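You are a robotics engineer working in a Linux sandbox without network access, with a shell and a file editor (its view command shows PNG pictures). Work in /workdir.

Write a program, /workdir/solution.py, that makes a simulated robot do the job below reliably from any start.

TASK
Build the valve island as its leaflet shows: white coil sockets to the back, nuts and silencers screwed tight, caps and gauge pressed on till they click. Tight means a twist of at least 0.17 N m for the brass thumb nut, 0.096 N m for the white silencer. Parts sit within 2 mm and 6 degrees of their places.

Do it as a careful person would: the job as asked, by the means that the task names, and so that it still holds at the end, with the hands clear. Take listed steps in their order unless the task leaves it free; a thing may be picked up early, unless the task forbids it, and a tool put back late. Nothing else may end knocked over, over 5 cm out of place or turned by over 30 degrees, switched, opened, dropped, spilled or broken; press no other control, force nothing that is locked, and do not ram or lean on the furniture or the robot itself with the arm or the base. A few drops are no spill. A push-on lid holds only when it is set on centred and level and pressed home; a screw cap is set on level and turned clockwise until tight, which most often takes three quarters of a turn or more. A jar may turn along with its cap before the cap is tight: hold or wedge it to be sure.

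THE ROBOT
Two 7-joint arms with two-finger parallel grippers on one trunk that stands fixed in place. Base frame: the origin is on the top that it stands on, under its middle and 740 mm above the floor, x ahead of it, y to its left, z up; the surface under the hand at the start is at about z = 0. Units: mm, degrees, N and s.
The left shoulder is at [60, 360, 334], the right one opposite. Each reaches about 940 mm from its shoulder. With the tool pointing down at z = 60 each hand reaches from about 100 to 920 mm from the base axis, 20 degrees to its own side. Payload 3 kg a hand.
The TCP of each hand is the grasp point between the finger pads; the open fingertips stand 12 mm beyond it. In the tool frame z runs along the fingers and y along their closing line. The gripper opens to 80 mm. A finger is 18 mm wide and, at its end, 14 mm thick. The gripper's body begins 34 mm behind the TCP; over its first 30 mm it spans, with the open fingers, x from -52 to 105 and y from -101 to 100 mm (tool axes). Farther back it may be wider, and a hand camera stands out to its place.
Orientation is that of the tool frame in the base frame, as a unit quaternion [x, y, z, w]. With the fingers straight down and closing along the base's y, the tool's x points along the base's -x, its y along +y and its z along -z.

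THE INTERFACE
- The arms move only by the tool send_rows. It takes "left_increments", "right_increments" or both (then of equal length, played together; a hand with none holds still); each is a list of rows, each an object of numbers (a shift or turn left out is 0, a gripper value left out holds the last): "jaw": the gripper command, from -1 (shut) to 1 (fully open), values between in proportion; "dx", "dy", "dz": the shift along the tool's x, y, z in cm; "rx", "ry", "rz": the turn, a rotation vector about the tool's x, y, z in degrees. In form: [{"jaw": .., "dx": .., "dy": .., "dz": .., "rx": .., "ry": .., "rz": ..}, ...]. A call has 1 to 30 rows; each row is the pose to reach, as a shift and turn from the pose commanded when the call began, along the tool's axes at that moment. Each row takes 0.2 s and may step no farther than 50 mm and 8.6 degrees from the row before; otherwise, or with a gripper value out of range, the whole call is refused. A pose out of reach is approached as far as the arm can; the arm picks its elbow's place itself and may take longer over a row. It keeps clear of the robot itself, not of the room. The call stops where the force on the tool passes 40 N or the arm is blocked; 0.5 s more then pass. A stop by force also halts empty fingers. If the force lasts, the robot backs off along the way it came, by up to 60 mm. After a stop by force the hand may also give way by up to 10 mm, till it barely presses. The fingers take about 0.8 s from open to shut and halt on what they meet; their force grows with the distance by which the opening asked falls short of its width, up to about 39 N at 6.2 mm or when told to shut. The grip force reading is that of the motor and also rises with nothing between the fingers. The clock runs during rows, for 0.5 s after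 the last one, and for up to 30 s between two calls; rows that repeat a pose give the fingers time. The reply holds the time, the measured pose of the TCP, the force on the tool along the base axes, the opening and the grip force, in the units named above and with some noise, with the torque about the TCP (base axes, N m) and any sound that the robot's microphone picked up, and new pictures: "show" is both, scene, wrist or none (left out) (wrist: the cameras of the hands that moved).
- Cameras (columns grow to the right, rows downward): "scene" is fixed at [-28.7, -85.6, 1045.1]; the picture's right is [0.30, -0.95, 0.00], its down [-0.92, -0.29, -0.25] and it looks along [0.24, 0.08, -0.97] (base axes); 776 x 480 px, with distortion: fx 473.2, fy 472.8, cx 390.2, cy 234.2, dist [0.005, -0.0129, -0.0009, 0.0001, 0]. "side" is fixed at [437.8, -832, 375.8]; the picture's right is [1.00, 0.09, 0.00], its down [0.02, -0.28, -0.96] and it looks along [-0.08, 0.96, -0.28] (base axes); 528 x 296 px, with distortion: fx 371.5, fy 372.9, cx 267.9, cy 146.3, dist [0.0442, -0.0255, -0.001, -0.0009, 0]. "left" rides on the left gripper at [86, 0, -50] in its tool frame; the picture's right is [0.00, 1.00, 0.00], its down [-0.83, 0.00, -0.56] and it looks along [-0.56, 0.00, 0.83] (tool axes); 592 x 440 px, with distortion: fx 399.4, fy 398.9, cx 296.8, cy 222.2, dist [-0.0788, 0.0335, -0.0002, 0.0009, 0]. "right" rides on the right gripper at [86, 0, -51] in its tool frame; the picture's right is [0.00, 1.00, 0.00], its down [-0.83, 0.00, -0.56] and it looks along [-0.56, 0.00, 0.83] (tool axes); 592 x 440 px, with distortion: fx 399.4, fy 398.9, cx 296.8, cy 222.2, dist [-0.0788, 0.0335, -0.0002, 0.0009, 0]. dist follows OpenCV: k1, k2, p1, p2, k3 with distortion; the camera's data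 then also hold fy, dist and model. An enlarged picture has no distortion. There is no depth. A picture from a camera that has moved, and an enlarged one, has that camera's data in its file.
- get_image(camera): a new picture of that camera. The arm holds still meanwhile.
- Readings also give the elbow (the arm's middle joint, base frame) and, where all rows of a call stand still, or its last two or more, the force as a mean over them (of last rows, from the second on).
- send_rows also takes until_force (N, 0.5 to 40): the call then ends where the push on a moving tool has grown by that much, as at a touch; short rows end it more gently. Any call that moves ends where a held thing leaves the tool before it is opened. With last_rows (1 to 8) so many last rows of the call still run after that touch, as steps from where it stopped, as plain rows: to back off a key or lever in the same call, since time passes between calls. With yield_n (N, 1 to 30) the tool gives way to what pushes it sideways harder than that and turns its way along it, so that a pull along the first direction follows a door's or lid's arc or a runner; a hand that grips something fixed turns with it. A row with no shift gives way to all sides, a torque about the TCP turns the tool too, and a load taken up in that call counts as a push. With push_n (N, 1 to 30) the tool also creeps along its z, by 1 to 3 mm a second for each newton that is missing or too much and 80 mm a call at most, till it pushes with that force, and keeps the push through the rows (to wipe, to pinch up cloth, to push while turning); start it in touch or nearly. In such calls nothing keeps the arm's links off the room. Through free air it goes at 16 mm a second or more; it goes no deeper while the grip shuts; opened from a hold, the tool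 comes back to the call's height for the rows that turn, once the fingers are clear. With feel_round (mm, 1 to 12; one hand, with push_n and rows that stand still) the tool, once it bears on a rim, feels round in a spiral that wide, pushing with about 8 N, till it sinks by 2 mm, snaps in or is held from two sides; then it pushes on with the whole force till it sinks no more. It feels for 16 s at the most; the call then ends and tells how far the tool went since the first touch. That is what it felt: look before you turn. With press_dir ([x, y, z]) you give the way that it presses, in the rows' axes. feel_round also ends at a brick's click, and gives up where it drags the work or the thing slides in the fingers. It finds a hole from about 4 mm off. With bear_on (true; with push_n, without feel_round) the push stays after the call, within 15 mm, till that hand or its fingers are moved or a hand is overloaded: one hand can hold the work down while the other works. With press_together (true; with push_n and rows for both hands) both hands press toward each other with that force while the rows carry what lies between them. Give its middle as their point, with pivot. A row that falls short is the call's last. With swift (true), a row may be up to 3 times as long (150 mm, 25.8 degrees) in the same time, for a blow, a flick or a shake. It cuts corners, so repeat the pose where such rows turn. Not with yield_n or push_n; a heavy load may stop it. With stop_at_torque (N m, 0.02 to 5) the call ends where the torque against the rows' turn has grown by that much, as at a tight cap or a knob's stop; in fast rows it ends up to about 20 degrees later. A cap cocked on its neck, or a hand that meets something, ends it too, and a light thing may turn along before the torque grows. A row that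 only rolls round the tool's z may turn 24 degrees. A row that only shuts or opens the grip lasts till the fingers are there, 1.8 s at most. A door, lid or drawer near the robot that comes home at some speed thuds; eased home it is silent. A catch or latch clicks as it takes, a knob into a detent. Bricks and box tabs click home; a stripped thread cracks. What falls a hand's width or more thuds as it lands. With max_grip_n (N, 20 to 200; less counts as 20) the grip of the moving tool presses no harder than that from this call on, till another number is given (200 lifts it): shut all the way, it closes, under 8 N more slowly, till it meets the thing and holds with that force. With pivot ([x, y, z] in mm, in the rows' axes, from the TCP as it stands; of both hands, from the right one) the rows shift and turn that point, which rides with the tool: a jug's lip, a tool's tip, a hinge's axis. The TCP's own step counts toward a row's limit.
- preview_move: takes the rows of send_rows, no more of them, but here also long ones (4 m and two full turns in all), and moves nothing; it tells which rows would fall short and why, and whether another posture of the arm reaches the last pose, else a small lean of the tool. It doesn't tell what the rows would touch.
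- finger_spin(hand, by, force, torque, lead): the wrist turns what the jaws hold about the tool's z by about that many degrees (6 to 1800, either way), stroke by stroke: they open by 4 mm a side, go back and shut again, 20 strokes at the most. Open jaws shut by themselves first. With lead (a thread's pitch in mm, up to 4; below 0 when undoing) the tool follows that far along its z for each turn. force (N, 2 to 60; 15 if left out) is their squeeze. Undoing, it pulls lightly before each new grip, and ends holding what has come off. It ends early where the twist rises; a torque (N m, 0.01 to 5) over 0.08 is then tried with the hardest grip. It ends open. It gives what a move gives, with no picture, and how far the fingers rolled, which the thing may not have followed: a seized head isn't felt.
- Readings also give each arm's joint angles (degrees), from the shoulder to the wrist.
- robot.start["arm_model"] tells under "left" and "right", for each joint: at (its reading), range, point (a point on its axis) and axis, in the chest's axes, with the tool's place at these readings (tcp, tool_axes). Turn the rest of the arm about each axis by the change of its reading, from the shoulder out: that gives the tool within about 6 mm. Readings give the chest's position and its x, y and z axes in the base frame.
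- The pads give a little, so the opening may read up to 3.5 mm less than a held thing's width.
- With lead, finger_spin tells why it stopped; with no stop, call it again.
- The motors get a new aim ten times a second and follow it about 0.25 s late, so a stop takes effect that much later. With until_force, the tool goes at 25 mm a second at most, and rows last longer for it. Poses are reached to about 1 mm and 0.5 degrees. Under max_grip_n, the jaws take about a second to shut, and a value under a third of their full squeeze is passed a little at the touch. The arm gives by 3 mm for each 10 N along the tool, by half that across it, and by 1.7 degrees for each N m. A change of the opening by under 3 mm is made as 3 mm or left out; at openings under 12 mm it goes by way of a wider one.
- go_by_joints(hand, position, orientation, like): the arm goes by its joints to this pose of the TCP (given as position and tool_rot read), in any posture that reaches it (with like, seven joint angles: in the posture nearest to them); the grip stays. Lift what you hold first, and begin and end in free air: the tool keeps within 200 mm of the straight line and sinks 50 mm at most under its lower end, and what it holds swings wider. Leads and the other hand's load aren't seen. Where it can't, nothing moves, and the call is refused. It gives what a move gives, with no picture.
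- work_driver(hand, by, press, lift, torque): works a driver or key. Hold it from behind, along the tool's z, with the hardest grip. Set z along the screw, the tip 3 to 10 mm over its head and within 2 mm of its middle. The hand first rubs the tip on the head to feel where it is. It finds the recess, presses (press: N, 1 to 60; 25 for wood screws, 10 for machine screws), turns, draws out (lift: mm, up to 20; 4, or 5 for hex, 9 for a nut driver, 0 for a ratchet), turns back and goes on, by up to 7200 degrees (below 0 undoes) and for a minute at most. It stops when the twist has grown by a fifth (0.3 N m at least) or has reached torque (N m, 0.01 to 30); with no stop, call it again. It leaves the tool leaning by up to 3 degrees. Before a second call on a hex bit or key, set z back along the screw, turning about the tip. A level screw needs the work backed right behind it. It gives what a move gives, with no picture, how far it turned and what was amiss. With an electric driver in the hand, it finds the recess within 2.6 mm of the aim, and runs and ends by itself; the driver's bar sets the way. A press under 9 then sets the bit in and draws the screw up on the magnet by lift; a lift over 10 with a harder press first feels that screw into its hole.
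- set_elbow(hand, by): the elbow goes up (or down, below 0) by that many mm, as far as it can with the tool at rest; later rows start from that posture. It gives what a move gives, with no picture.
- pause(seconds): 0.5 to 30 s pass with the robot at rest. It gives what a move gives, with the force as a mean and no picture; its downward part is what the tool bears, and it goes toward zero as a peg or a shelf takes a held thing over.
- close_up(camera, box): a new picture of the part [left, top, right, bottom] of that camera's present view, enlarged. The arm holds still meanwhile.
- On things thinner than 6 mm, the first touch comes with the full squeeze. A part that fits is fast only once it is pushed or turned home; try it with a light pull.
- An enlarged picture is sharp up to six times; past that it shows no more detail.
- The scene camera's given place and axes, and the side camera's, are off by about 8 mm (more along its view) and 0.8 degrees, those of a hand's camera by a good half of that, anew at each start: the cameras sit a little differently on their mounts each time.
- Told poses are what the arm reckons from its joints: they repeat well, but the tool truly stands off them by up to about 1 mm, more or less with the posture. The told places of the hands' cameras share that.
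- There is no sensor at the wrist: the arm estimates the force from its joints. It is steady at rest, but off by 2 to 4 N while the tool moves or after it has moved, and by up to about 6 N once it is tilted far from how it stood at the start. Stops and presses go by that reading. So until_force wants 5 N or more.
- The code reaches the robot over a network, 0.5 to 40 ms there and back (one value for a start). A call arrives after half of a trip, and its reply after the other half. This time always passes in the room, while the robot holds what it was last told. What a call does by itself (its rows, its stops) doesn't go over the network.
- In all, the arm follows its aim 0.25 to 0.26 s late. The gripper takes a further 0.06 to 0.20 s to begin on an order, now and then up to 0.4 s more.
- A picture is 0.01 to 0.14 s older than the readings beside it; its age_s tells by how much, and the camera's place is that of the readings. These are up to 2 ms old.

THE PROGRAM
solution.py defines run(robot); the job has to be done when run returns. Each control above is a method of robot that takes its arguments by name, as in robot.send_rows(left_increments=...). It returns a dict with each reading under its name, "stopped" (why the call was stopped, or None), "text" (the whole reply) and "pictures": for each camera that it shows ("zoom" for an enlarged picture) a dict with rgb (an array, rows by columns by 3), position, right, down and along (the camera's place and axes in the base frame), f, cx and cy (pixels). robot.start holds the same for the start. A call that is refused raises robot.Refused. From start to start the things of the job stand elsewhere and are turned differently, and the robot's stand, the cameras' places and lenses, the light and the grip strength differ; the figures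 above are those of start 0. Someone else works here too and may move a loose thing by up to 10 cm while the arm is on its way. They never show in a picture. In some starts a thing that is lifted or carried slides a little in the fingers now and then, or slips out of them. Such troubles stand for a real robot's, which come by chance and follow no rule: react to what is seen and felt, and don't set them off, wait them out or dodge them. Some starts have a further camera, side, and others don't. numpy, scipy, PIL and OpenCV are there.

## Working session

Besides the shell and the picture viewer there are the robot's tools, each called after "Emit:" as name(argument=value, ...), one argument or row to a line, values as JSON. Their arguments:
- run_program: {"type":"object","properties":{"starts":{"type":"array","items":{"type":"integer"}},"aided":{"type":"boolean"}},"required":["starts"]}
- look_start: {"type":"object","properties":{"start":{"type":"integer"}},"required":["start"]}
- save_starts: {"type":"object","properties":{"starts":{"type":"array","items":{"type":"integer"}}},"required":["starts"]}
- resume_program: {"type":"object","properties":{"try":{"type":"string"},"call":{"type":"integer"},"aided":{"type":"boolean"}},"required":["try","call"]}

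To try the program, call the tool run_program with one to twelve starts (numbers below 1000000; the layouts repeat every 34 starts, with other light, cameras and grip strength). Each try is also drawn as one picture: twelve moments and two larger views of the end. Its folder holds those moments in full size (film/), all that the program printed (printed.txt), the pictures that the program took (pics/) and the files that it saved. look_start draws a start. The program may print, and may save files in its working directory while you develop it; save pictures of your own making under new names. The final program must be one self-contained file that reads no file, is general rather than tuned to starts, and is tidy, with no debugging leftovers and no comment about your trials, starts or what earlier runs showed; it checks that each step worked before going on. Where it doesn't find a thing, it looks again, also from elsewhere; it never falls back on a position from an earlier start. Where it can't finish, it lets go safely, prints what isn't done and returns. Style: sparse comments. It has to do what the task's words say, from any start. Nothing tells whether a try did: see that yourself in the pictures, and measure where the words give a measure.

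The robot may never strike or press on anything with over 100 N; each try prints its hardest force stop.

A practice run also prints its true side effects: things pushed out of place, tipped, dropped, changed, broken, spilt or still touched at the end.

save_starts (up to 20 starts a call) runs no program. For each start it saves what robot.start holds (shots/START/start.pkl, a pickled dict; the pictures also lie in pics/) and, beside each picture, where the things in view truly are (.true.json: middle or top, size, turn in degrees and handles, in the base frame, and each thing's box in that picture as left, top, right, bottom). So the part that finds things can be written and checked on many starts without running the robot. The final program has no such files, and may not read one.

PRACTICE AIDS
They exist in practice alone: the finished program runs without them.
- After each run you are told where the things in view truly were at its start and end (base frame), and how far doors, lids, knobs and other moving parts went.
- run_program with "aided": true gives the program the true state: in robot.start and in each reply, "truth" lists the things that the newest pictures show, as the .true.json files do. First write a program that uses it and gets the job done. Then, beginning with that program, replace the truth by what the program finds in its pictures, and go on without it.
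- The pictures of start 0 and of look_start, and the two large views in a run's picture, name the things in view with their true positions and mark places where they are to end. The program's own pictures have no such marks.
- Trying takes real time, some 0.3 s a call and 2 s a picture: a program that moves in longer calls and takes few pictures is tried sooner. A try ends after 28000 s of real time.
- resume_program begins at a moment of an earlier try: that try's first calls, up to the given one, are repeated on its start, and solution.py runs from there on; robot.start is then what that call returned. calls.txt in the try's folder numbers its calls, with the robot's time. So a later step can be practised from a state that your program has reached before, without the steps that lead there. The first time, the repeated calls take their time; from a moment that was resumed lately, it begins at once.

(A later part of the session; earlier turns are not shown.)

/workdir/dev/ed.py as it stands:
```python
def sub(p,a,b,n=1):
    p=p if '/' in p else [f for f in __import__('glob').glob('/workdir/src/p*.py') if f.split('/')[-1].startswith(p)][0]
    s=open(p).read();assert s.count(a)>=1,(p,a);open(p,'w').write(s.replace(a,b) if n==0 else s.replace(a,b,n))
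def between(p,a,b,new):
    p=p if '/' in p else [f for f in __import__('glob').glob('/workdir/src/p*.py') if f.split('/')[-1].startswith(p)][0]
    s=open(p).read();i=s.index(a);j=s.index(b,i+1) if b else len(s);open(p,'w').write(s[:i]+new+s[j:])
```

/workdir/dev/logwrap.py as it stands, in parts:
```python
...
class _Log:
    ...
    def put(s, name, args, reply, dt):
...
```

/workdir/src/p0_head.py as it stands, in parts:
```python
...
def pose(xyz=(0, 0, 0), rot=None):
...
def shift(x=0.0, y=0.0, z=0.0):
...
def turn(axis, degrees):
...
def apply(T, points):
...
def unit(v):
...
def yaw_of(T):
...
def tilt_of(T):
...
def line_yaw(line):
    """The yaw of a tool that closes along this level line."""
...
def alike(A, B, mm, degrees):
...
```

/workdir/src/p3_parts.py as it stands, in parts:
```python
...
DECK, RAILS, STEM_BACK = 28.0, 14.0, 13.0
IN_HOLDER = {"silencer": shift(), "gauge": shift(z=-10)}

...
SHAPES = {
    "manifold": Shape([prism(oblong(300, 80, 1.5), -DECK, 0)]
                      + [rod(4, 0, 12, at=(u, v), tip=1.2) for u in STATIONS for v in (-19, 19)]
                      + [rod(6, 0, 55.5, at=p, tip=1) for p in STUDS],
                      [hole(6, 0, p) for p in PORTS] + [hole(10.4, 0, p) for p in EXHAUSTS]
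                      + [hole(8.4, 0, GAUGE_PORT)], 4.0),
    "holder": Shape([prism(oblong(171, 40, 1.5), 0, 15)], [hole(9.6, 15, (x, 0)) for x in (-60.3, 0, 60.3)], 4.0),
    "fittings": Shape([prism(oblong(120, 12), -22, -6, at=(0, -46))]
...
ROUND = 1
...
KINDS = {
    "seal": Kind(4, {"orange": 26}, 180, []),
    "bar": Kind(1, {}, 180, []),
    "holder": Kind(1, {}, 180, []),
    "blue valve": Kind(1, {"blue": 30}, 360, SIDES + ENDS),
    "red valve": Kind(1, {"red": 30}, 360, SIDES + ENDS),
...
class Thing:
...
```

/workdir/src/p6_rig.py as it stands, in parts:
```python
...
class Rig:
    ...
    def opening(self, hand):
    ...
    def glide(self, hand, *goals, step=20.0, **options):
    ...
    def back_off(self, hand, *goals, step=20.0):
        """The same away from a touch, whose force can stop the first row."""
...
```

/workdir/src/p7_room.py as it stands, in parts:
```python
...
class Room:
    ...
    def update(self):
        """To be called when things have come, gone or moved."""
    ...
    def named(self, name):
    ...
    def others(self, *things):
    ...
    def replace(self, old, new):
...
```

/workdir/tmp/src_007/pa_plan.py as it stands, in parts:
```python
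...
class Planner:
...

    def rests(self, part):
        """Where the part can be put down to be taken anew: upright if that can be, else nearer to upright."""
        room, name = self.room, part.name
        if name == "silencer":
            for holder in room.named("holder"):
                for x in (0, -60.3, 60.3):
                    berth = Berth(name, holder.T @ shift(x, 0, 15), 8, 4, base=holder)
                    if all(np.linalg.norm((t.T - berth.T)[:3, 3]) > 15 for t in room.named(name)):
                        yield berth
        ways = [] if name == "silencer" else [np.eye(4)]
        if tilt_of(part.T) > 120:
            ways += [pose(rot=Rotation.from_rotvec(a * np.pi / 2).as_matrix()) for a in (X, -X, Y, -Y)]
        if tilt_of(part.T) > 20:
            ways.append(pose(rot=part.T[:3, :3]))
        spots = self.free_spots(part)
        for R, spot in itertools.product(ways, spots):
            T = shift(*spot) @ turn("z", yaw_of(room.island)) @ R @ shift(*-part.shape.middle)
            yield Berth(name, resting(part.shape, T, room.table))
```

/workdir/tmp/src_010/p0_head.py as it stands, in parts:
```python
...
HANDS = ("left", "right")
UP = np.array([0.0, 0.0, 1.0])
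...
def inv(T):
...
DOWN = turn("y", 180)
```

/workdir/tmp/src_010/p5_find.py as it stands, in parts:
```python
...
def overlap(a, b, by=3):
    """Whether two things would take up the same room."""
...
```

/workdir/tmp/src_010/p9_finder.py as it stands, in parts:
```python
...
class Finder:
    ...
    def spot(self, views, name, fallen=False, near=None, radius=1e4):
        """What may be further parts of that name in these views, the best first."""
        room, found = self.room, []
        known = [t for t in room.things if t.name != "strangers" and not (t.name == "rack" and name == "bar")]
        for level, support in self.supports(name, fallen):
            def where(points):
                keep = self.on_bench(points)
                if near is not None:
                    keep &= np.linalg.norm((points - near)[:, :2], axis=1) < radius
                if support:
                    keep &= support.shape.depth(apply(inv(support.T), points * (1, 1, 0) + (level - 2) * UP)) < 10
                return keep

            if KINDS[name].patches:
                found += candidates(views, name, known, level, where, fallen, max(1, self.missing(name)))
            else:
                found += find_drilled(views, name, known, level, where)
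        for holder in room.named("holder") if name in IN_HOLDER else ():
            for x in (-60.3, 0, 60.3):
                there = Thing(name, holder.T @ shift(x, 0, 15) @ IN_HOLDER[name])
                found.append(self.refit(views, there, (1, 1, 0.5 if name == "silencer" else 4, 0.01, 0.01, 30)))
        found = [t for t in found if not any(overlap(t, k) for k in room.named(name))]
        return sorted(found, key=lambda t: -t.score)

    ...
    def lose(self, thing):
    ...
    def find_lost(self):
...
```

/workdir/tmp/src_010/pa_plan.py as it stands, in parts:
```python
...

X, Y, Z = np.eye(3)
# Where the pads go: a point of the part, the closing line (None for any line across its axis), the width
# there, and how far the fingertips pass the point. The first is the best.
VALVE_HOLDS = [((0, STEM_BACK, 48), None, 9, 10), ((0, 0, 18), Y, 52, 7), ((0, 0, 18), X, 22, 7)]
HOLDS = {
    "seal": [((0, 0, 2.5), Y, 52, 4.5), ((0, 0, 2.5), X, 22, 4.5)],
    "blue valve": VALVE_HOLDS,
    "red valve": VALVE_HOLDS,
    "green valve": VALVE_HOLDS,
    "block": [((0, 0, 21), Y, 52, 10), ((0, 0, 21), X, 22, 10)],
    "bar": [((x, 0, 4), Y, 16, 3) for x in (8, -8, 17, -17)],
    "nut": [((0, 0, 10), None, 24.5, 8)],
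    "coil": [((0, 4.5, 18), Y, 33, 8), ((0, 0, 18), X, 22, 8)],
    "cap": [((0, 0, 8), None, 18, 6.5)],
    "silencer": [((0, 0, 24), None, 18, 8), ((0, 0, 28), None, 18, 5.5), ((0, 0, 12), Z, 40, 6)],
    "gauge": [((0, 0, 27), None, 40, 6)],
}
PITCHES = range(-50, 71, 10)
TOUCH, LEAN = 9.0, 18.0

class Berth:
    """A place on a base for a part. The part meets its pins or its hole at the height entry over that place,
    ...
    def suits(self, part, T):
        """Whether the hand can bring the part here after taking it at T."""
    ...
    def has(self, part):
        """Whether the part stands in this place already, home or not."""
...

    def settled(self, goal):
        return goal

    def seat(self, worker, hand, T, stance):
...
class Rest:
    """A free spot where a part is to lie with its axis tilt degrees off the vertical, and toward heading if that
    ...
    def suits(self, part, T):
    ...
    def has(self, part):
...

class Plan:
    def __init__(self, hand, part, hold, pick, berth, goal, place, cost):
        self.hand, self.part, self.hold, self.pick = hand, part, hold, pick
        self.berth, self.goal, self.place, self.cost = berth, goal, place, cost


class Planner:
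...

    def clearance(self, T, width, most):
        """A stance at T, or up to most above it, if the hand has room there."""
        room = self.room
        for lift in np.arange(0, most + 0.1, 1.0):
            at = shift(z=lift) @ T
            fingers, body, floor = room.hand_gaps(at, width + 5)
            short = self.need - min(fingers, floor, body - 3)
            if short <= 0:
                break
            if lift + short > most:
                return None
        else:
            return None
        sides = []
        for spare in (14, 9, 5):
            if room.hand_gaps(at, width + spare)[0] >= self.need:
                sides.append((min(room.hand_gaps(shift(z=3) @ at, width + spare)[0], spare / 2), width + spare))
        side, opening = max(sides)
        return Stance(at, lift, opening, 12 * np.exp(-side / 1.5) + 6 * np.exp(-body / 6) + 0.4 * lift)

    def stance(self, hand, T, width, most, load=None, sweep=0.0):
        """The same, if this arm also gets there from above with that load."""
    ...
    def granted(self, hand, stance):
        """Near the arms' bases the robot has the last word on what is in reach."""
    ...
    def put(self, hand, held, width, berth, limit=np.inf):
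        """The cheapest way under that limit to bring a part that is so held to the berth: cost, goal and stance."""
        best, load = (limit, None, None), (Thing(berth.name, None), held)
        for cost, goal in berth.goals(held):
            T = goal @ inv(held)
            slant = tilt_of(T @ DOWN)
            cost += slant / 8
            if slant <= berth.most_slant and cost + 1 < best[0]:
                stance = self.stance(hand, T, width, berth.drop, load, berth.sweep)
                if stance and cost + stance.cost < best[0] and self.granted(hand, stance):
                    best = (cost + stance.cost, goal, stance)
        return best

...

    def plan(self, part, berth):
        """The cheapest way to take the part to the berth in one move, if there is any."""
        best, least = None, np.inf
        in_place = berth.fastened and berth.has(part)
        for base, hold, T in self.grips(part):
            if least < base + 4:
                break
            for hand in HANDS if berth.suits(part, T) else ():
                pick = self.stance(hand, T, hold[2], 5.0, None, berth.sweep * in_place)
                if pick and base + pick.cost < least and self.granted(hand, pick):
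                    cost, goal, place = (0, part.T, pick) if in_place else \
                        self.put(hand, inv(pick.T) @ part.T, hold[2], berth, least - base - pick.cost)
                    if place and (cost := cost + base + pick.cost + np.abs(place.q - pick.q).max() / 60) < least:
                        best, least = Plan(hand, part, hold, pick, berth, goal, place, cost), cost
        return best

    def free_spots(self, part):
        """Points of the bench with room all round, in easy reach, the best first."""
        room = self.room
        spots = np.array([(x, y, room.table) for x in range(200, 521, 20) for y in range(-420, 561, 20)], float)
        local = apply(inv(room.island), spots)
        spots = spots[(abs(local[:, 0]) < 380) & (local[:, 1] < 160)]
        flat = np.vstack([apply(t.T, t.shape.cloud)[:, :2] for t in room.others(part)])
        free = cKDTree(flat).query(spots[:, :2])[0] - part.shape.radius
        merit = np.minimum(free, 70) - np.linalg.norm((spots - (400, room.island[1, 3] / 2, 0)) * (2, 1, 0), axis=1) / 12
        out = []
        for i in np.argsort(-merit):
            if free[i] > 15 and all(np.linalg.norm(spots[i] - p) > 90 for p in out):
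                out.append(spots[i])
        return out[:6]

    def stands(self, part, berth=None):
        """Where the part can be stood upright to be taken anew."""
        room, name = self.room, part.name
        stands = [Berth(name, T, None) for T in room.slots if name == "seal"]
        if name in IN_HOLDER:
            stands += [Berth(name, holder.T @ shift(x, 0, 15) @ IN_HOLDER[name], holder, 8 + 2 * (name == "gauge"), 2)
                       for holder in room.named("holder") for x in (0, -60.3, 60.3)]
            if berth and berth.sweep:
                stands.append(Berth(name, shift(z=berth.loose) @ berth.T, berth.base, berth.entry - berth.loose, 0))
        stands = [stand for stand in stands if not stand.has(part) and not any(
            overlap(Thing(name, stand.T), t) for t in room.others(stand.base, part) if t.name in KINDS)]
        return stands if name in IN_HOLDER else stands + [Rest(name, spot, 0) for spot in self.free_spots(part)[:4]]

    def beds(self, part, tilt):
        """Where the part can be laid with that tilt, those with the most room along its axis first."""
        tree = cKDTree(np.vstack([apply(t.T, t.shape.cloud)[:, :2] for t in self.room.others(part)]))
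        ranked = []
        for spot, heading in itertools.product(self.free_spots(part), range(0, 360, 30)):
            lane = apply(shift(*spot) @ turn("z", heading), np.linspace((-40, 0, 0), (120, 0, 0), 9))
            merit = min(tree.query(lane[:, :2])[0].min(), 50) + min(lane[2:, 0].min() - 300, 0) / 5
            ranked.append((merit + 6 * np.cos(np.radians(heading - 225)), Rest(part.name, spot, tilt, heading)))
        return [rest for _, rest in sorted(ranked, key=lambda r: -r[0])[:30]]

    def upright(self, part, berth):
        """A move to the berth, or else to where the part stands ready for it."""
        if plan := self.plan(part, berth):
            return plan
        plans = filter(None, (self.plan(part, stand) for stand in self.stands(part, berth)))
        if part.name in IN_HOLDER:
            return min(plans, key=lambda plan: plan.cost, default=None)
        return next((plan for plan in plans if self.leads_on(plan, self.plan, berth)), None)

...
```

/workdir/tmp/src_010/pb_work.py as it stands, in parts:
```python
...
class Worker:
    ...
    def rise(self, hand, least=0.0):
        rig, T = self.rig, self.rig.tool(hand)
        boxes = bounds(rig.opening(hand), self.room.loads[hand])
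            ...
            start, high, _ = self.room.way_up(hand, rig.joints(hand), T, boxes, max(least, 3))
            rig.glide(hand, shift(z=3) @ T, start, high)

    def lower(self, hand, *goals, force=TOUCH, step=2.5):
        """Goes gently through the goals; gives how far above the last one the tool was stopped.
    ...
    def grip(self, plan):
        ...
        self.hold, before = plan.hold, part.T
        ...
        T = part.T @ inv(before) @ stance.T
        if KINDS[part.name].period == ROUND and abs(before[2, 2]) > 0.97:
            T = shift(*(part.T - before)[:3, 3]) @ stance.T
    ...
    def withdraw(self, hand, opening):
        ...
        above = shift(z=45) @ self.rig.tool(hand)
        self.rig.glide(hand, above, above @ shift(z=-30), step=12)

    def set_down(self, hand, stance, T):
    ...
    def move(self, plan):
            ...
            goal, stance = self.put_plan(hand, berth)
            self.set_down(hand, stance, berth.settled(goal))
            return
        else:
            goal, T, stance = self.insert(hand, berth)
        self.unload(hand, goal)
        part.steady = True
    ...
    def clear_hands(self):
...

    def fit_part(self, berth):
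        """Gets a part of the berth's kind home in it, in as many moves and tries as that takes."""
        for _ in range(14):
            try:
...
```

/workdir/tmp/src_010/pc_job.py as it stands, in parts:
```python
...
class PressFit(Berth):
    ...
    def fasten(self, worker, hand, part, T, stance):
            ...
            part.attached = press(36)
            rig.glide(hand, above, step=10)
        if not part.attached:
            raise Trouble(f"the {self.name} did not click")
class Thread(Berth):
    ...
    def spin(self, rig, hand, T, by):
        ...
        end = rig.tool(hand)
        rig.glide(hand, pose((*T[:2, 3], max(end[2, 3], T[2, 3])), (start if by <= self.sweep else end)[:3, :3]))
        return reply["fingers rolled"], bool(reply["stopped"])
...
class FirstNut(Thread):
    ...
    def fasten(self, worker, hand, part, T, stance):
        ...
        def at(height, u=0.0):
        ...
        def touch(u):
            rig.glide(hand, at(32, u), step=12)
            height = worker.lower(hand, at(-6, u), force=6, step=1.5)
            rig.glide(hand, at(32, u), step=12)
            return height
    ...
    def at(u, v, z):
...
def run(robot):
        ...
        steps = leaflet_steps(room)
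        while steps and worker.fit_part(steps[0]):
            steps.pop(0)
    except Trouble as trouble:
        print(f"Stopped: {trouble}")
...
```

```bash
cd /workdir/dev; timeout 500 python3 -u t52.py 2>&1 | cut -c1-330; timeout 100 python3 -u t53.py 2>&1 | cut -c1-250
```

```text
010_start38 436 bar [335. 693.  18.] isl [-264.   42.  -10.] 0 {'right noIK': 54, 'body': 50, 'left wayup': 4} 50 [(np.float64(1.2), 'left', -83, 0, 16, 193), (np.float64(1.2), 'left', 97, 0, 16, 193), (np.float64(3.0), 'left', -83, 10, 16, 209), (np.float64(3.0), 'left', 97, 10, 16, 208)] 
010_start51 684 cap [346. 159.   7.] isl [-29.  53. -21.] 0 {'fingers': 298, 'body': 14} 0 [] [(array([-4.7, -2.8, -0.1]), 30, 50), (array([-3.1, -3.5, -0.1]), -30, 50)]
010_start51 744 silencer [215. -58.   9.] isl [188. -78. -19.] 90 {'body': 57, 'right wayup': 6, 'left wayup': 3, 'left gap': 3, 'right gap': 3, 'right noIK': 2} 25 [(np.float64(7.3), 'left', 59, 0, 40, 38), (np.float64(8.3), 'left', 149, 10, 18, 59), (np.float64(9.5), 'left', 59, 10, 40, 44), (np.float64(9.9), 'left', -31, 10, 
010_start61 924 silencer [362.  33.   9.] isl [ -3.  69. -19.] 90 {'fingers': 78} 0 [] [(array([-1.4, -1.3, -0. ]), -31, 50), (array([-1.9, -1.9,  1.6]), -31, 50)]
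010_start37 815 cap [344.  -4.   7.] isl [ 34.  51. -21.] 0 {'fingers': 300, 'body': 12} 0 [] [(array([ 1.9,  1.6, -0.1]), 0, 50), (array([-1.4,  3.7, -0.1]), 15, 50)]
010_start41 567 coil [ 175. -279.   14.] isl [ 209. -118.  -14.] 0 {'left gap': 30, 'right gap': 23, 'right wayup': 1, 'right noIK': 7, 'body': 19, 'left noIK': 1} 4 [(np.float64(18.7), 'left', -154, 10, 22, -7), (np.float64(28.1), 'left', 26, 40, 22, -12), (np.float64(31.9), 'right', 26, 40, 22, -12), (np.float64(36.2), 'right'
010_start43 660 coil [ 329. -237.   14.] isl [168.  37. -14.] 0 {'fingers': 52} 0 [] [(array([-1.7,  3.6,  9. ]), -112, 50), (array([-1.8,  3.9,  9.1]), -112, 40)]
51 cap yaw 101 -58 []
   0 0 18 [('blue valve', 9, np.float64(-5.7)), ('red valve', 9, np.float64(-11.5)), ('bar', 9, np.float64(-8.5)), ('coil', 7, np.float64(-12.3)), ('coil', 7, np.float64(-12.3)), ('coil', 7, np.float64(-12.3)), ('cap', 7, np.float64(-0.6)), ('cap', 1
   -180 0 18 [('blue valve', 8, np.float64(-7.4)), ('red valve', 8, np.float64(-13.8)), ('coil', 8, np.float64(-13.7)), ('coil', 8, np.float64(-14.4)), ('coil', 7, np.float64(-12.3)), ('cap', 8, np.float64(-11.7)), ('cap', 8, np.float64(-12.5))]
   0 20 18 [('blue valve', 9, np.float64(0.6)), ('red valve', 9, np.float64(-4.2)), ('bar', 9, np.float64(-1.0)), ('coil', 9, np.float64(-5.7)), ('coil', 9, np.float64(-9.5)), ('cap', 9, np.float64(-3.3)), ('cap', 9, np.float64(-7.4))]
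   -180 20 18 [('coil', 8, np.float64(-8.2)), ('coil', 8, np.float64(-8.6))]
   0 40 18 [('blue valve', 9, np.float64(0.6)), ('red valve', 9, np.float64(-7.9)), ('coil', 9, np.float64(-5.7)), ('coil', 9, np.float64(-7.5)), ('cap', 9, np.float64(-3.9)), ('cap', 9, np.float64(-9.8))]
   -180 40 18 []
37 cap yaw 100 -120 []
   0 0 18 [('block', 9, np.float64(-9.3)), ('blue valve', 7, np.float64(1.7)), ('red valve', 7, np.float64(1.7)), ('green valve', 9, np.float64(-9.3)), ('bar', 9, np.float64(-6.3)), ('coil', 7, np.float64(-14.2)), ('coil', 7, np.float64(-14.2)), ('co
   -180 0 18 [('block', 8, np.float64(-2.5)), ('blue valve', 7, np.float64(1.7)), ('red valve', 7, np.float64(1.7)), ('green valve', 8, np.float64(-12.9)), ('coil', 7, np.float64(-14.2)), ('coil', 7, np.float64(-14.2)), ('coil', 7, np.float64(-14.1))
   0 20 18 [('block', 9, np.float64(3.5)), ('green valve', 9, np.float64(-2.5)), ('bar', 9, np.float64(-1.8)), ('coil', 9, np.float64(-7.4))]
   -180 20 18 [('green valve', 8, np.float64(3.0)), ('coil', 8, np.float64(-10.1))]
   0 40 18 [('manifold', 0, np.float64(0.2)), ('green valve', 9, np.float64(-4.9)), ('coil', 9, np.float64(-7.7))]
   -180 40 18 [('manifold', 3, np.float64(0.2))]
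61 silencer yaw -31 -121 []
   -31 0 18 [('manifold', 4, np.float64(-4.1)), ('block', 6, np.float64(-11.5)), ('blue valve', 9, np.float64(-13.3)), ('red valve', 9, np.float64(2.5)), ('green valve', 7, np.float64(-22.6)), ('bar', 9, np.float64(-11.7)), ('nut', 10, np.float64(0.9
   149 0 18 [('manifold', 1, np.float64(-4.1)), ('block', 6, np.float64(-11.5)), ('blue valve', 8, np.float64(-3.3)), ('red valve', 8, np.float64(-10.9)), ('green valve', 7, np.float64(-22.6)), ('bar', 6, np.float64(-4.2)), ('coil', 8, np.float64(-10
   -31 0 18 [('manifold', 4, np.float64(-4.5)), ('block', 6, np.float64(-11.2)), ('blue valve', 9, np.float64(-13.8)), ('red valve', 6, np.float64(-0.6)), ('green valve', 7, np.float64(-22.1)), ('bar', 9, np.float64(-13.6)), ('nut', 10, np.float64(-0
   149 0 18 [('manifold', 1, np.float64(-4.5)), ('block', 6, np.float64(-11.2)), ('blue valve', 8, np.float64(-0.8)), ('red valve', 8, np.float64(-12.2)), ('green valve', 7, np.float64(-22.1)), ('bar', 6, np.float64(-6.7)), ('coil', 8, np.float64(-12
   -31 20 18 [('manifold', 4, np.float64(-0.6)), ('block', 6, np.float64(0.4)), ('blue valve', 9, np.float64(-9.6)), ('red valve', 9, np.float64(-3.5)), ('green valve', 6, np.float64(-11.5)), ('bar', 9, np.float64(0.6)), ('coil', 9, np.float64(-13.6)
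   149 20 18 [('manifold', 1, np.float64(-0.6)), ('block', 6, np.float64(0.4)), ('green valve', 6, np.float64(-11.5)), ('coil', 8, np.float64(-7.2)), ('coil', 7, np.float64(-14.6)), ('cap', 7, np.float64(-5.1))]
   59 0 40 [('manifold', 1, np.float64(-5.0)), ('seal', 1, np.float64(0.8)), ('blue valve', 7, np.float64(-22.5)), ('red valve', 7, np.float64(-19.2)), ('green valve', 9, np.float64(-11.3)), ('bar', 6, np.float64(-10.0)), ('nut', 7, np.float64(2.6)),
43 coil yaw -22 -179 []
   -112 0 33 [('manifold', 3, np.float64(-2.7))]
   68 0 33 [('manifold', 0, np.float64(-2.7))]
   158 0 22 [('manifold', 3, np.float64(-5.7))]
   -22 0 22 [('manifold', 0, np.float64(-5.7))]
   -112 20 33 [('manifold', 7, np.float64(-5.3)), ('bar', 7, np.float64(-3.7)), ('nut', 7, np.float64(-16.0))]
   68 20 33 [('manifold', 7, np.float64(-5.3)), ('bar', 7, np.float64(-3.7)), ('nut', 7, np.float64(-16.0))]
   158 20 22 [('manifold', 3, np.float64(-5.7))]
```

```bash
cd /workdir; cat dev/mock.py | head -120; cat src/p0_head.py | sed -n 1,92p
```

```text
"""Kinematic stand-in for the robot with a flat-shaded renderer, for catching logic errors offline."""
from lib import *
RGB={None:(150,150,140),'black':(40,40,37),'white':(190,188,175),'orange':(184,103,47),'red':(136,48,40),'green':(49,106,69),'blue':(50,80,127),'brass':(135,100,45),'yellow':(169,137,32)}
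ALIAS={'orange seal plate':'seal','black blanking block':'block','clamp bar':'bar','solenoid coil':'coil','brass thumb nut':'nut','yellow coil cap':'cap'}
def truth_pose(t):
    n=ALIAS.get(t['name'],t['name']);R=turn('z',t['yaw'])
    return n,shift(*t['centre'])@R@shift(*-SHAPES[n].middle)
def faces(solid):
    if not hasattr(solid,'F'):
        solid.F=[]
        for p in solid.planes:
            c=solid.corners[abs(solid.corners@p[:3]+p[3])<2e-3];c=np.unique(c.round(4),axis=0)
            if len(c)<3: continue
            a=unit(c[0]-c.mean(0));b=np.cross(p[:3],a);d=c-c.mean(0);solid.F.append((c[np.argsort(np.arctan2(d@b,d@a))],p[:3]))
    return solid.F
def render(view,items,island,rng):
    K=2;H,W=view.height*K,view.width*K
    if not hasattr(view.camera,'rays'):
        g=np.stack(np.meshgrid((np.arange(W)+.5)/K-.5,(np.arange(H)+.5)/K-.5),-1).reshape(-1,1,2)
        xy=cv2.undistortPoints((g-view.centre)/view.focal,np.eye(3),view.dist).reshape(H,W,2);view.camera.rays=np.dstack([xy,np.ones((H,W))]).astype(np.float32)
    F=view.frame;r=view.camera.rays@F[:3,:3].T.astype(np.float32);eye=F[:3,3]
    z=np.where(r[...,2]<-1e-3,-eye[2]/np.minimum(r[...,2],-1e-3),1e4).astype(np.float32)
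    B=inv(island);p=(r*z[...,None]+eye.astype(np.float32))@B[:2,:3].T.astype(np.float32)+B[:2,3].astype(np.float32)
    im=np.empty((H,W,3),np.float32);im[:]=(150,145,125)
    im[(abs(p[...,0])<405)&(p[...,1]>-115)&(p[...,1]<420)]=(78,86,88);im[(p[...,0]>425)&(p[...,1]>-115)&(p[...,1]<420)]=(90,100,68)
    def poly(X,n,col,bias=0):
        if (apply(inv(F),X)[:,2]<8).any() or n@(eye-X[0])<=0: return
        X=np.vstack([np.linspace(a,b,int(np.linalg.norm(b-a)/15)+1,endpoint=False) for a,b in zip(X,np.roll(X,-1,0))])
        uv=(view.project(X)+.5)*K-.5;lo=np.maximum(np.floor(uv.min(0)),0).astype(int);hi=np.minimum(np.ceil(uv.max(0))+1,(W,H)).astype(int)
        if (hi<=lo).any(): return
        m=np.zeros((hi[1]-lo[1],hi[0]-lo[0]),np.uint8);cv2.fillPoly(m,[((uv-lo)*16).round().astype(np.int32)],1,shift=4)
        S=np.s_[lo[1]:hi[1],lo[0]:hi[0]];d=(n@(X[0]-eye))/np.minimum(r[S]@n.astype(np.float32),-1e-4)-bias
        m=(m>0)&(d<z[S]);z[S][m]=d[m];im[S][m]=col
    for name,shape,T in items:
        c=apply(T,shape.middle)
        if shape.radius<60 and not view.inside(view.project(c),-150): continue
        for s in shape.solids:
            col=np.array(RGB[s.colour]if name not in('leaflet','finger','rack') else {'leaflet':(200,198,185),'finger':(45,42,40),'rack':(120,120,110)}[name],float)
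            for c,n in faces(s):
                n=T[:3,:3]@n;poly(apply(T,c),n,col*(.72+.28*n[2]+.12*n[1]+.06*n[0]))
        h=shape.edges[shape.edge_tones==1]
        for k in range(0,len(h)-15,16): poly(apply(T,h[k:k+16,0]),T[:3,:3]@h[k,2],(14,14,14),.6)
    im=cv2.GaussianBlur(cv2.resize(im,(view.width,view.height),interpolation=cv2.INTER_AREA),(0,0),.7)
    return np.clip(im+rng.normal(0,1.5,im.shape),0,255).astype(np.uint8)
class Mock:
    class Refused(Exception): pass
    def __init__(s,n,extra=None):
        s.start=start(n);s.A=arms(n);s.rng=np.random.default_rng(n);s.t=0;s.n=0;s.pics=0
        s.q={h:np.array(s.start[h+'_joint angles']) for h in HANDS};s.T={h:s.A[h].tools(s.q[h])[0] for h in HANDS};s.op=dict.fromkeys(HANDS,80.);s.held=dict.fromkeys(HANDS)
        M=pickle.load(open('/workdir/tmp/Ms.pkl','rb'))[n] if n!=4 else shift(290,420,0)
        s.M=shift(290,M[1,3],28)@turn('z',-90);s.things=[Thing('manifold',s.M),Thing('fittings',s.M),Thing('leaflet',s.M@shift(0,215,-28)),Thing('leaflet',s.M@shift(691,213,-28))]
        s.things+=[Thing(*truth_pose(t)) for t in things(n)]
        S=[t for t in s.things if t.name=='seal'];s.things.append(Thing('rack',shift(*np.mean([t.T[:2,3] for t in S],0),0)@turn('z',yaw_of(S[0].T))))
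        def free(name,R,box):
            for i in range(999):
                t=Thing(name,s.M@shift(s.rng.uniform(*box[:2]),s.rng.uniform(*box[2:]),-28)@turn('z',s.rng.uniform(-30,30) if name=='holder' else s.rng.uniform(0,360))@R);t.T=resting(t.shape,t.T,0)
                if t.T[0,3]>110 and all(o.shape.depth(apply(inv(o.T)@t.T,t.shape.cloud)).min()>4 for o in s.things): s.things.append(t);return t
        H=free('holder',np.eye(4),(200,300,60,190));free('gauge',np.eye(4),(250,400,-100,280))
        for i in range(3-sum(t.name=='cap' for t in s.things)): free('cap',np.eye(4),(0,400,-150,200))
        free('silencer',KINDS['silencer'].fallen[0],(-100,250,-150,190))
        if n%2: free('silencer',KINDS['silencer'].fallen[0],(-100,250,-150,190))
        else: s.things.append(Thing('silencer',H.T@shift(z=15)))
        s.cam={}
        for h in HANDS:
            v=View(s.start['pictures'][h],Camera());v.camera.fix=twist(s.rng.normal(0,1,6)*(4,4,4,.4,.4,.4))
            T=pose(s.start[h+'_position'],Rotation.from_quat(s.start[h+'_tool_rot']).as_matrix());s.cam[h]=(v,inv(T)@v.told)
        os.makedirs('pics',exist_ok=True);os.system('rm -f pics/*')
        for c,p in s.start['pictures'].items(): cv2.imwrite('pics/0000_%s.png'%c,p['rgb'][:,:,::-1]);json.dump({},open('pics/0000_%s.json'%c,'w'))
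        s.hits=[];s.slips=list(extra or [])
    def reply(s,dt=0,stopped=None,**k):
        s.t+=dt;s.n+=1;r=dict(time_s=s.t,stopped=stopped,text='',pictures={},**k)
        for h in HANDS:
            r.update({h+'_position':s.T[h][:3,3].tolist(),h+'_tool_rot':Rotation.from_matrix(s.T[h][:3,:3]).as_quat().tolist(),h+'_joint angles':s.q[h].tolist(),h+'_opening':s.op[h],h+'_gripper_force':40. if s.held[h] else 0.,h+'_wrist_force':[0,0,0],h+'_wrist_torque':[0,0,0]})
        return r
    def put(s,h,T,like):
        q=s.A[h].postures(T,1.,.2)
        if not len(q): return False
        s.q[h]=q[np.argmin(np.linalg.norm(q-like,axis=1))];s.T[h]=T
        if s.held[h]:
            t=s.held[h][0];z=t.T[2,3];t.T=T@s.held[h][1]
            if z<60<t.T[2,3] and t.name in s.slips:
                s.slips.remove(t.name);F=[np.eye(4)]*(t.name not in IN_HOLDER)+KINDS[t.name].fallen;s.held[h]=None;s.op[h]=0.;c=t.centre
                for i in range(999):
                    t.T=Rest(t.name,np.r_[c[:2]+s.rng.normal(0,25,2),0],0).lay(turn('z',s.rng.uniform(0,360))@F[s.rng.integers(len(F))]) if i==0 else shift(*c[:2]+s.rng.normal(0,25,2)-t.centre[:2])@t.T
                    if all(o is t or o.shape.depth(apply(inv(o.T)@t.T,t.shape.cloud)).min()>2 for o in s.things): break
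                _dbg('  MOCK drop',t.name,t.centre.round(),round(tilt_of(t.T)))
        return True
    def go_by_joints(s,hand,position,orientation,like):
        q=s.q[hand]
        if not s.put(hand,pose(position,Rotation.from_quat(orientation).as_matrix()),np.array(like)): raise s.Refused('no posture')
        return s.reply(.8+abs(q-s.q[hand]).max()/50)
    def preview_move(s,**k): return {'text':''}
    def get_image(s,camera):
        r=s.shoot(camera);p=r['pictures'][camera];f='pics/%04d_%s.'%(s.n,camera)
        cv2.imwrite(f+'png',p['rgb'][:,:,::-1]);json.dump({'position':list(map(float,p['position']))},open(f+'json','w'));return r
    def shoot(s,camera):
        if camera=='scene':
            if 'scene' not in s.cam: s.cam['scene']=View(s.start['pictures']['scene'],Camera())
            r=s.reply();r['pictures']={'scene':{**s.start['pictures']['scene'],'rgb':render(s.cam['scene'],[(t.name,t.shape,t.T) for t in s.things],s.M,s.rng)}};return r
        v,m=s.cam[camera];v.told=s.T[camera]@m;v.locate();s.pics+=1
        items=[(t.name,t.shape,t.T) for t in s.things]+[('finger',SHAPES['finger'],s.T[camera]@turn('z',a)@shift(y=s.op[camera]/2+1)) for a in(0,180)]
        p=dict(s.start['pictures'][camera]);p.update(rgb=render(v,items,s.M,s.rng),position=v.told[:3,3],right=v.told[:3,0],down=v.told[:3,1],along=v.told[:3,2])
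        r=s.reply();r['pictures']={camera:p};return r
    def pause(s,seconds): return s.reply(seconds)
    def hit(s,h,what):
        T=s.T[h];B=np.vstack([finger_boxes(s.op[h]+1.5),BODY])
        for t in s.things:
            if s.held[h] and t is s.held[h][0]: continue
            if np.linalg.norm(t.centre-T[:3,3])>t.shape.radius+300: continue
            p=apply(inv(T)@t.T,t.shape.cloud)
            for i,b in enumerate(B):
                if (np.maximum(b[::2]-p,p-b[1::2]).max(1)<-.5).any(): s.hits.append((s.n,what,t.name,i));return
    def grip(s,h,w):
        T=s.T[h]
        if s.held[h] and w>s.op[h]:
            t=s.held[h][0];s.held[h]=None
            if tilt_of(t.T)<6:
                lv=[z for z in (0,15,18,28,33,65,73,93) if -13<t.T[2,3]-z<8]
                t.T=shift(*t.T[:2,3],min(lv,key=lambda z:abs(t.T[2,3]-z-(5 if t.name=='seal' else 1))) if lv else t.T[2,3])@turn('z',yaw_of(t.T))
            else:
"""Builds the valve island: seals, valves, bar, nuts, coils, caps, silencers, gauge."""
import copy
import itertools
import re
from collections import namedtuple
from contextlib import contextmanager

import cv2
import numpy as np
from scipy.optimize import least_squares
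from scipy.spatial import ConvexHull, cKDTree
from scipy.spatial.transform import Rotation

cv2.setNumThreads(1)
HANDS = ("left", "right")
UP = np.array([0.0, 0.0, 1.0])


class Trouble(Exception):
    """A step did not work; the caller may try another way."""


# ---------------------------------------------------------------- poses

def pose(xyz=(0, 0, 0), rot=None):
    T = np.eye(4)
    T[:3, 3] = xyz
    if rot is not None:
        T[:3, :3] = rot
    return T


def shift(x=0.0, y=0.0, z=0.0):
    return pose((x, y, z))


def turn(axis, degrees):
    return pose(rot=Rotation.from_euler(axis, degrees, degrees=True).as_matrix())


def twist(v):
    """Pose from a shift (mm) and a rotation vector (degrees)."""
    return pose(v[:3], Rotation.from_rotvec(np.radians(v[3:6])).as_matrix())


def untwist(T):
    return np.r_[T[:3, 3], np.degrees(Rotation.from_matrix(T[:3, :3]).as_rotvec())]


def inv(T):
    return pose(-T[:3, :3].T @ T[:3, 3], T[:3, :3].T)


def apply(T, points):
    return np.asarray(points, float) @ T[:3, :3].T + T[:3, 3]


def unit(v):
    return v / np.sqrt((v * v).sum(-1, keepdims=True) + 1e-18)


def wrap(degrees, period=360.0):
    return (degrees + period / 2) % period - period / 2


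def yaw_of(T):
    return np.degrees(np.arctan2(T[1, 0], T[0, 0]))


def tilt_of(T):
    return np.degrees(np.arccos(np.clip(T[2, 2], -1, 1)))


def line_yaw(line):
    """The yaw of a tool that closes along this level line."""
    return np.degrees(np.arctan2(-line[0], line[1]))


def alike(A, B, mm, degrees):
    change = untwist(inv(A) @ B)
    return np.linalg.norm(change[:3]) < mm and np.linalg.norm(change[3:]) < degrees


def heading_of(T):
    return np.degrees(np.arctan2(T[1, 2], T[0, 2]))


def other(hand):
    return "left" if hand == "right" else "right"


DOWN = turn("y", 180)
```

```bash
cd /workdir/dev; cat > e20.py <<'EOF'
from ed import *
# holds
between('pa','X, Y, Z = np.eye(3)','PITCHES =','''X, Y, Z = np.eye(3)
# Where the pads go: a point of the part, the closing line (None for any line across its axis), the width
# there, and how far the fingertips pass the point. The part may shift as a rough hold closes on it.
Hold = namedtuple("Hold", "point line width depth rough", defaults=[False])
VALVE_HOLDS = [Hold((0, STEM_BACK, 48), None, 9, 10), Hold((0, 0, 18), Y, 52, 7), Hold((0, 0, 18), X, 22, 7)]
HOLDS = {
    "seal": [Hold((0, 0, 2.5), Y, 52, 4.5), Hold((0, 0, 2.5), X, 22, 4.5)],
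    "blue valve": VALVE_HOLDS,
    "red valve": VALVE_HOLDS,
    "green valve": VALVE_HOLDS,
    "block": [Hold((0, 0, 21), Y, 52, 10), Hold((0, 0, 21), X, 22, 10)],
    "bar": [Hold((x, 0, 4), Y, 16, 3) for x in (8, -8, 17, -17)],
    "nut": [Hold((0, 0, 10), None, 24.5, 8)],
    "coil": [Hold((0, 4.5, 18), Y, 33, 8), Hold((0, 0, 18), X, 22, 8)],
    "cap": [Hold((0, 0, 8), None, 18, 6.5)],
    "silencer": [Hold((0, 0, 24), None, 18, 8), Hold((0, 0, 28), None, 18, 5.5), Hold((0, 0, 12), Z, 40, 6)],
    "gauge": [Hold((0, 0, 27), None, 40, 6)],
}
''')
sub('pa','''    def settled(self, goal):
        return goal
''','''    def has_room(self, room, goal):
        return True

    def settled(self, goal):
        return goal
''')
sub('pa','''    def settled(self, goal):
        axis =''','''    def has_room(self, room, goal):
        return room.tree.query(apply(goal, SHAPES[self.name].cloud[::3]), distance_upper_bound=9)[0].min() > 8

    def settled(self, goal):
        axis =''')
between('pa','class Plan:','    def clearance(','''# The effort is what of the cost goes to taking the part.
Plan = namedtuple("Plan", "hand part hold pick berth goal place effort cost")


def grip_pose(point, yaw, pitch, depth):
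    return shift(*point) @ turn("z", yaw) @ DOWN @ turn("y", pitch) @ shift(z=depth - 12)


def stands_round(part):
    return KINDS[part.name].period == ROUND and abs(part.T[2, 2]) > 0.995


class Planner:
    def __init__(self, room):
        self.room, self.failed, self.shifted, self.cleared = room, [], [], []
        self.memo, self.need, self.asks = {}, 0.9, True

    def forget(self):
        self.memo, self.need = {}, 0.9

    @contextmanager
    def supposing(self, gone, come=()):
        room, things, memo = self.room, self.room.things, self.memo
        room.replace(gone, come)
        self.forget()
        try:
            yield
        finally:
            room.things, self.memo = things, memo
            room.update()

    def closings(self, part):
        """Rows of cost, hold and the tool's yaw, for all the ways to close the fingers level on the part."""
        axis = part.T[:3, 2]
        for rank, hold in enumerate(HOLDS[part.name]):
            if hold.line is None and abs(axis[2]) > 0.995:
                yaws = yaw_of(self.room.island if stands_round(part) else part.T) + np.arange(0, 360, 15)
            else:
                line = unit(np.cross(axis, UP)) if hold.line is None else part.T[:3, :3] @ hold.line
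                yaws = line_yaw(line) + np.array([0, 180]) if abs(line[2]) < 0.3 else ()
            yield from ((2.0 * rank, hold, yaw) for yaw in yaws)

    def rough_closings(self, part):
        """The same askew or off centre, which will do to get the part out of a corner."""
        cloud = apply(part.T, part.shape.cloud)
        for cost, hold, yaw in self.closings(part):
            skews = (0,) if hold.line is None else (0, 15, -15, 30, -30)
            for skew, aside in itertools.product(skews, (0, 4, -4) if stands_round(part) else (0, 4, -4, 8, -8)):
                frame = shift(*apply(part.T, hold.point)) @ turn("z", yaw + skew) @ shift(aside)
                x, y, z = apply(inv(frame), cloud).T
                y = y[(abs(x) < 9) & (z > -hold.depth)]
                if len(y) and 8 < np.ptp(y) < 66:
                    point = apply(inv(part.T) @ frame, (0, (y.min() + y.max()) / 2, 0))
                    rough = hold._replace(point=point, width=round(np.ptp(y)), rough=True)
                    yield cost + abs(skew) / 6 + abs(aside) / 2, rough, yaw + skew

    def grips(self, part, rough=False):
        """Rows of cost, hold and tool pose, the cheapest first."""
        out = [(cost + abs(pitch) / 5, hold, grip_pose(apply(part.T, hold.point), yaw, pitch, hold.depth))
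               for cost, hold, yaw in (self.rough_closings if rough else self.closings)(part) for pitch in PITCHES]
        return sorted(out, key=lambda grip: grip[0])

''')
sub('pa','''            if slant <= berth.most_slant and cost + 1 < best[0]:
''','''            if slant <= berth.most_slant and cost + 1 < best[0] and berth.has_room(self.room, goal):
''')
between('pa','    def plan(self, part, berth):','    def free_spots','''    def plan(self, part, berth, rough=False):
        """The cheapest way to take the part to the berth in one move, if there is any."""
        best, least = None, np.inf
        in_place = berth.fastened and berth.has(part)
        for base, hold, T in self.grips(part, rough):
            if least < base + 4:
                break
            for hand in HANDS if berth.suits(part, T) else ():
                pick = self.stance(hand, T, hold.width, 3.0 if rough else 5.0, None, berth.sweep * in_place)
                if pick and (effort := base + pick.cost) < least and self.granted(hand, pick):
                    cost, goal, place = (0, part.T, pick) if in_place else \\
                        self.put(hand, inv(pick.T) @ part.T, hold.width, berth, least - effort)
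                    if place and (cost := cost + effort + np.abs(place.q - pick.q).max() / 60) < least:
                        best, least = Plan(hand, part, hold, pick, berth, goal, place, effort, cost), cost
        return best

''')
sub('pa','[0] - part.shape.radius','[0] - min(part.shape.radius, 40)')
between('pa','    def stands(self','    def beds(','''    def stands(self, part, berth=None):
        """Where the part can be stood upright to be taken anew."""
        room, name = self.room, part.name
        stands = [Berth(name, T, None) for T in room.slots if name == "seal"]
        # One of the holder's end holes is too narrow for a silencer.
        for holder, x in itertools.product(room.named("holder"), HOLDER_HOLES):
            if name == "gauge" or (name == "silencer" and x == 0):
                T = holder.T @ shift(x, 0, 15) @ IN_HOLDER[name]
                stands.append(Berth(name, T, holder, 10 if name == "gauge" else 8, 2))
        if name == "silencer" and berth:
            stands.append(Berth(name, shift(z=berth.loose) @ berth.T, berth.base, berth.entry - berth.loose, 0))
        stands = [stand for stand in stands if not stand.has(part) and not any(
            overlap(Thing(name, stand.T), t) for t in room.others(stand.base, part) if t.name in KINDS)]
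        return stands if name in IN_HOLDER else stands + [Rest(name, spot, 0) for spot in self.free_spots(part)[:4]]

''')
between('pa','    def upright(self','','''    def rests(self, part):
        """Where the part can be put the way it lies."""
        if tilt_of(part.T) < 20:
            return [Rest(part.name, spot, 0) for spot in self.free_spots(part)[:4] if part.name != "silencer"]
        return self.beds(part, round(tilt_of(part.T)))[:12]

    def leads_on(self, plan, way, goal):
        """What that way to the goal gives once the plan has been carried out."""
        there = Thing(plan.part.name, plan.berth.settled(plan.goal))
        with self.supposing([plan.part], [there]):
            return way(there, goal)

    def upright(self, part, berth):
        """A move to the berth, or else to where the part stands ready for it."""
        if plan := self.plan(part, berth):
            return plan
        plans = filter(None, (self.plan(part, stand) for stand in self.stands(part, berth)))
        if part.name in IN_HOLDER:
            return min(plans, key=lambda plan: plan.cost, default=None)
        return next((plan for plan in plans if self.leads_on(plan, self.plan, berth)), None)

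    def approach(self, part, berth):
        """The same, or else a move that lays the part better for it."""
        plan = self.upright(part, berth)
        if plan or tilt_of(part.T) < 20:
            return plan
        tilts = [90] if tilt_of(part.T) > 120 else []
        fallback = None
        for tilt in tilts + [round(tilt_of(part.T))]:
            for bed in self.beds(part, tilt):
                if plan := self.plan(part, bed):
                    if tilt > 120 or self.leads_on(plan, self.upright, berth):
                        return plan
                    if fallback is None and np.linalg.norm(bed.spot - part.centre) > 60:
                        fallback = plan
        return fallback

    def removals(self, part, grips=(False, True)):
        """Moves that take the part to a free spot, those with a rough grip last."""
        for rough in grips:
            if any(self.stance(hand, T, hold.width, 3.0 if rough else 5.0)
                   for _, hold, T in self.grips(part, rough) for hand in HANDS):
                yield from filter(None, (self.plan(part, rest, rough) for rest in self.rests(part)))

    def dislodge(self, part, berth):
        """A move that gets the part out of a corner where it cannot be gripped well."""
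        return next((plan for plan in self.removals(part, [True]) if self.leads_on(plan, self.approach, berth)), None)

    def make_room(self, part, berth):
        """A move that takes away a loose thing that is in the way at the part or at the berth."""
        def distance(thing):
            return min(np.linalg.norm(thing.centre - part.centre), np.linalg.norm(thing.centre - berth.T[:3, 3]) + 40)

        near = [t for t in self.room.others(part, *self.shifted) if t.loose and t.name in HOLDS and distance(t) < 130]
        near = sorted((t for t in near if t.name not in ("seal", "bar")), key=distance)[:5]
        for count in range(1, len(near) + 1):
            with self.supposing(near[:count]):
                helps = self.approach(part, berth) or self.dislodge(part, berth)
            for thing in reversed(near[:count]) if helps else ():
                for plan in self.removals(thing):
                    if distance(Thing(thing.name, plan.goal)) > distance(thing) + 30:
                        self.shifted.append(thing)
                        return plan
        return None

    def next_move(self, parts, berth):
        parts = sorted(parts, key=lambda t: tilt_of(t.T))
        for self.asks, ways in ((True, [self.approach, self.dislodge, self.make_room]), (False, [self.approach])):
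            self.forget()
            plans = [plan for part in parts if (plan := self.plan(part, berth))]
            if plans:
                return min(plans, key=lambda plan: plan.cost - 100 * berth.has(plan.part))
            for way, part in itertools.product(ways, parts):
                if not part.attached and (plan := way(part, berth)):
                    return plan
        return None

    def foresee(self, part, steps):
        """The first move for the part if it is left for the last berth of its kind among these steps."""
        last = max(i for i, step in enumerate(steps) if step.name == part.name)
        used = {step.name for step in steps[:last]} - {part.name}
        come = [Thing(step.name, step.T) for step in steps[:last] if not alike(step.T, steps[last].T, 1, 1)]
        for thing in come:
            thing.fitted = True
        with self.supposing([t for t in self.room.things if t.loose and t.name in used], come):
            return self.approach(part, steps[last])

    def clearing_move(self, steps):
        """A move that takes a part away from the island before that grows so tall that the hand cannot get at it."""
        room, wanted = self.room, {step.name for step in steps[1:]} - {"seal"}
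        self.asks = True
        self.forget()
        for part in [t for t in room.things if t.loose and t.name in wanted]:
            u, v, _ = abs(apply(inv(room.island), part.centre))
            if u > 260 or v > 170 or any(t is part and alike(T, part.T, 5, 180) for t, T in self.cleared):
                continue
            later, movable = self.foresee(part, steps), False
            for plan in self.removals(part, [False] if later else [False, True]):
                movable = True
                if later and later.effort < plan.effort + 6:
                    break
                if (then := self.leads_on(plan, self.foresee, steps)) and not (later and later.effort < then.effort + 6):
                    return plan
            if later or movable:
                self.cleared.append((part, part.T))
        return None
''')
sub('p3','IN_HOLDER = {','HOLDER_HOLES = (0.0, -60.3, 60.3)\nIN_HOLDER = {')
sub('p3','for x in (-60.3, 0, 60.3)], 4.0)','for x in HOLDER_HOLES], 4.0)')
sub('p9','for x in (-60.3, 0, 60.3):','for x in HOLDER_HOLES:')
for f in ('p9','pb'):
    s=open([x for x in __import__('glob').glob('/workdir/src/p*.py') if x.split('/')[-1].startswith(f)][0]).read()
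    for i,n in enumerate(('point','line','width')):
        if f'hold[{i}]' in s: sub(f,f'hold[{i}]',f'hold.{n}',0)
sub('pb','''        if KINDS[part.name].period == ROUND and abs(before[2, 2]) > 0.97:''','''        if stands_round(part):''')
sub('pb','''        return -4.5 < self.rig.opening(hand) - self.hold.width < 2.5''','''        width = self.hold.width
        return (0.5 * width if self.hold.rough else width - 4.5) < self.rig.opening(hand) < width + 2.5''')
sub('pb','''            self.set_down(hand, stance, berth.settled(goal))
            return
''','''            self.set_down(hand, stance, berth.settled(goal))
            if plan.hold.rough:
                self.finder.lose(part)
            return
''')
sub('pb','rig.glide(hand, shift(z=3) @ T, start, high)','rig.back_off(hand, shift(z=3) @ T, start, high)')
sub('pb','self.rig.glide(hand, above, above @ shift(z=-30), step=12)','self.rig.back_off(hand, above, above @ shift(z=-30), step=12)')
sub('pb','''    def fit_part(self, berth):''','''    def clear_way(self, steps):
        """Takes away the parts that the next steps would shut in."""
        for _ in range(8):
            try:
                self.clear_hands()
                self.finder.find_lost()
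                if (plan := self.planner.clearing_move(steps)) is None:
                    return
                self.move(plan)
            except Trouble as trouble:
                print(f"Clearing the way: {trouble}")

    def fit_part(self, berth):''')
sub('pb','for _ in range(14):','for _ in range(20):')
sub('pc','''        while steps and worker.fit_part(steps[0]):
            steps.pop(0)
''','''        while steps:
            worker.clear_way(steps)
            if not worker.fit_part(steps[0]):
                break
            steps.pop(0)
''')
sub('pc','''        rig.glide(hand, pose((*T[:2, 3], max(end[2, 3], T[2, 3])), (start if by <= self.sweep else end)[:3, :3]))''',
'''        height = np.clip((end - T)[2, 3], 0, self.loose + 1)
        rig.glide(hand, pose(T[:3, 3] + height * UP, (start if by <= self.sweep else end)[:3, :3]))''')
sub('pc','''            height = worker.lower(hand, at(-6, u), force=6, step=1.5)
            rig.glide(hand, at(32, u), step=12)''','''            height = worker.lower(hand, at(-6, u), force=6, step=1.5)
            rig.back_off(hand, at(32, u), step=12)''')
sub('pc','''            rig.glide(hand, above, step=10)
        if not''','''            rig.back_off(hand, above, step=10)
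        if not''')
EOF
python3 e20.py; grep -n "hold\[" ../src/*.py; grep -n "plan.place is\|plan\.[a-z]* =" ../src/*.py; grep -n "in row" /workdir/runs/010_start*/dbg.txt | sed 's/.*stopped/stopped/' | sort | uniq -c | sort -rn | head -8
```

```text
../src/pb_work.py:196:        if plan.place is plan.pick:
      4 stopped in row 3 (right hand): it sank and bears again, or i 
      4 stopped in row 3 (right hand)': 'it sank and bears again, or is held from two sides; the commanded pose'}
      2 stopped in row 8 (left hand)': 'the held thing left the tool; the commanded pose is now the measured o'}
      2 stopped in row 6 (right hand)': 'the held thing left the tool; the commanded pose is now the measured o'}
      2 stopped in row 6 (left hand)': 'the held thing left the tool; the commanded pose is now the measured o'}
      1 stopped in row 9 (right hand)': 'the held thing left the tool; the commanded pose is now the measured o'}
      1 stopped in row 9 (left hand)': 'the held thing left the tool; the commanded pose is now the measured o'}
      1 stopped in row 3 (left hand): it sank and bears again, or is 
```

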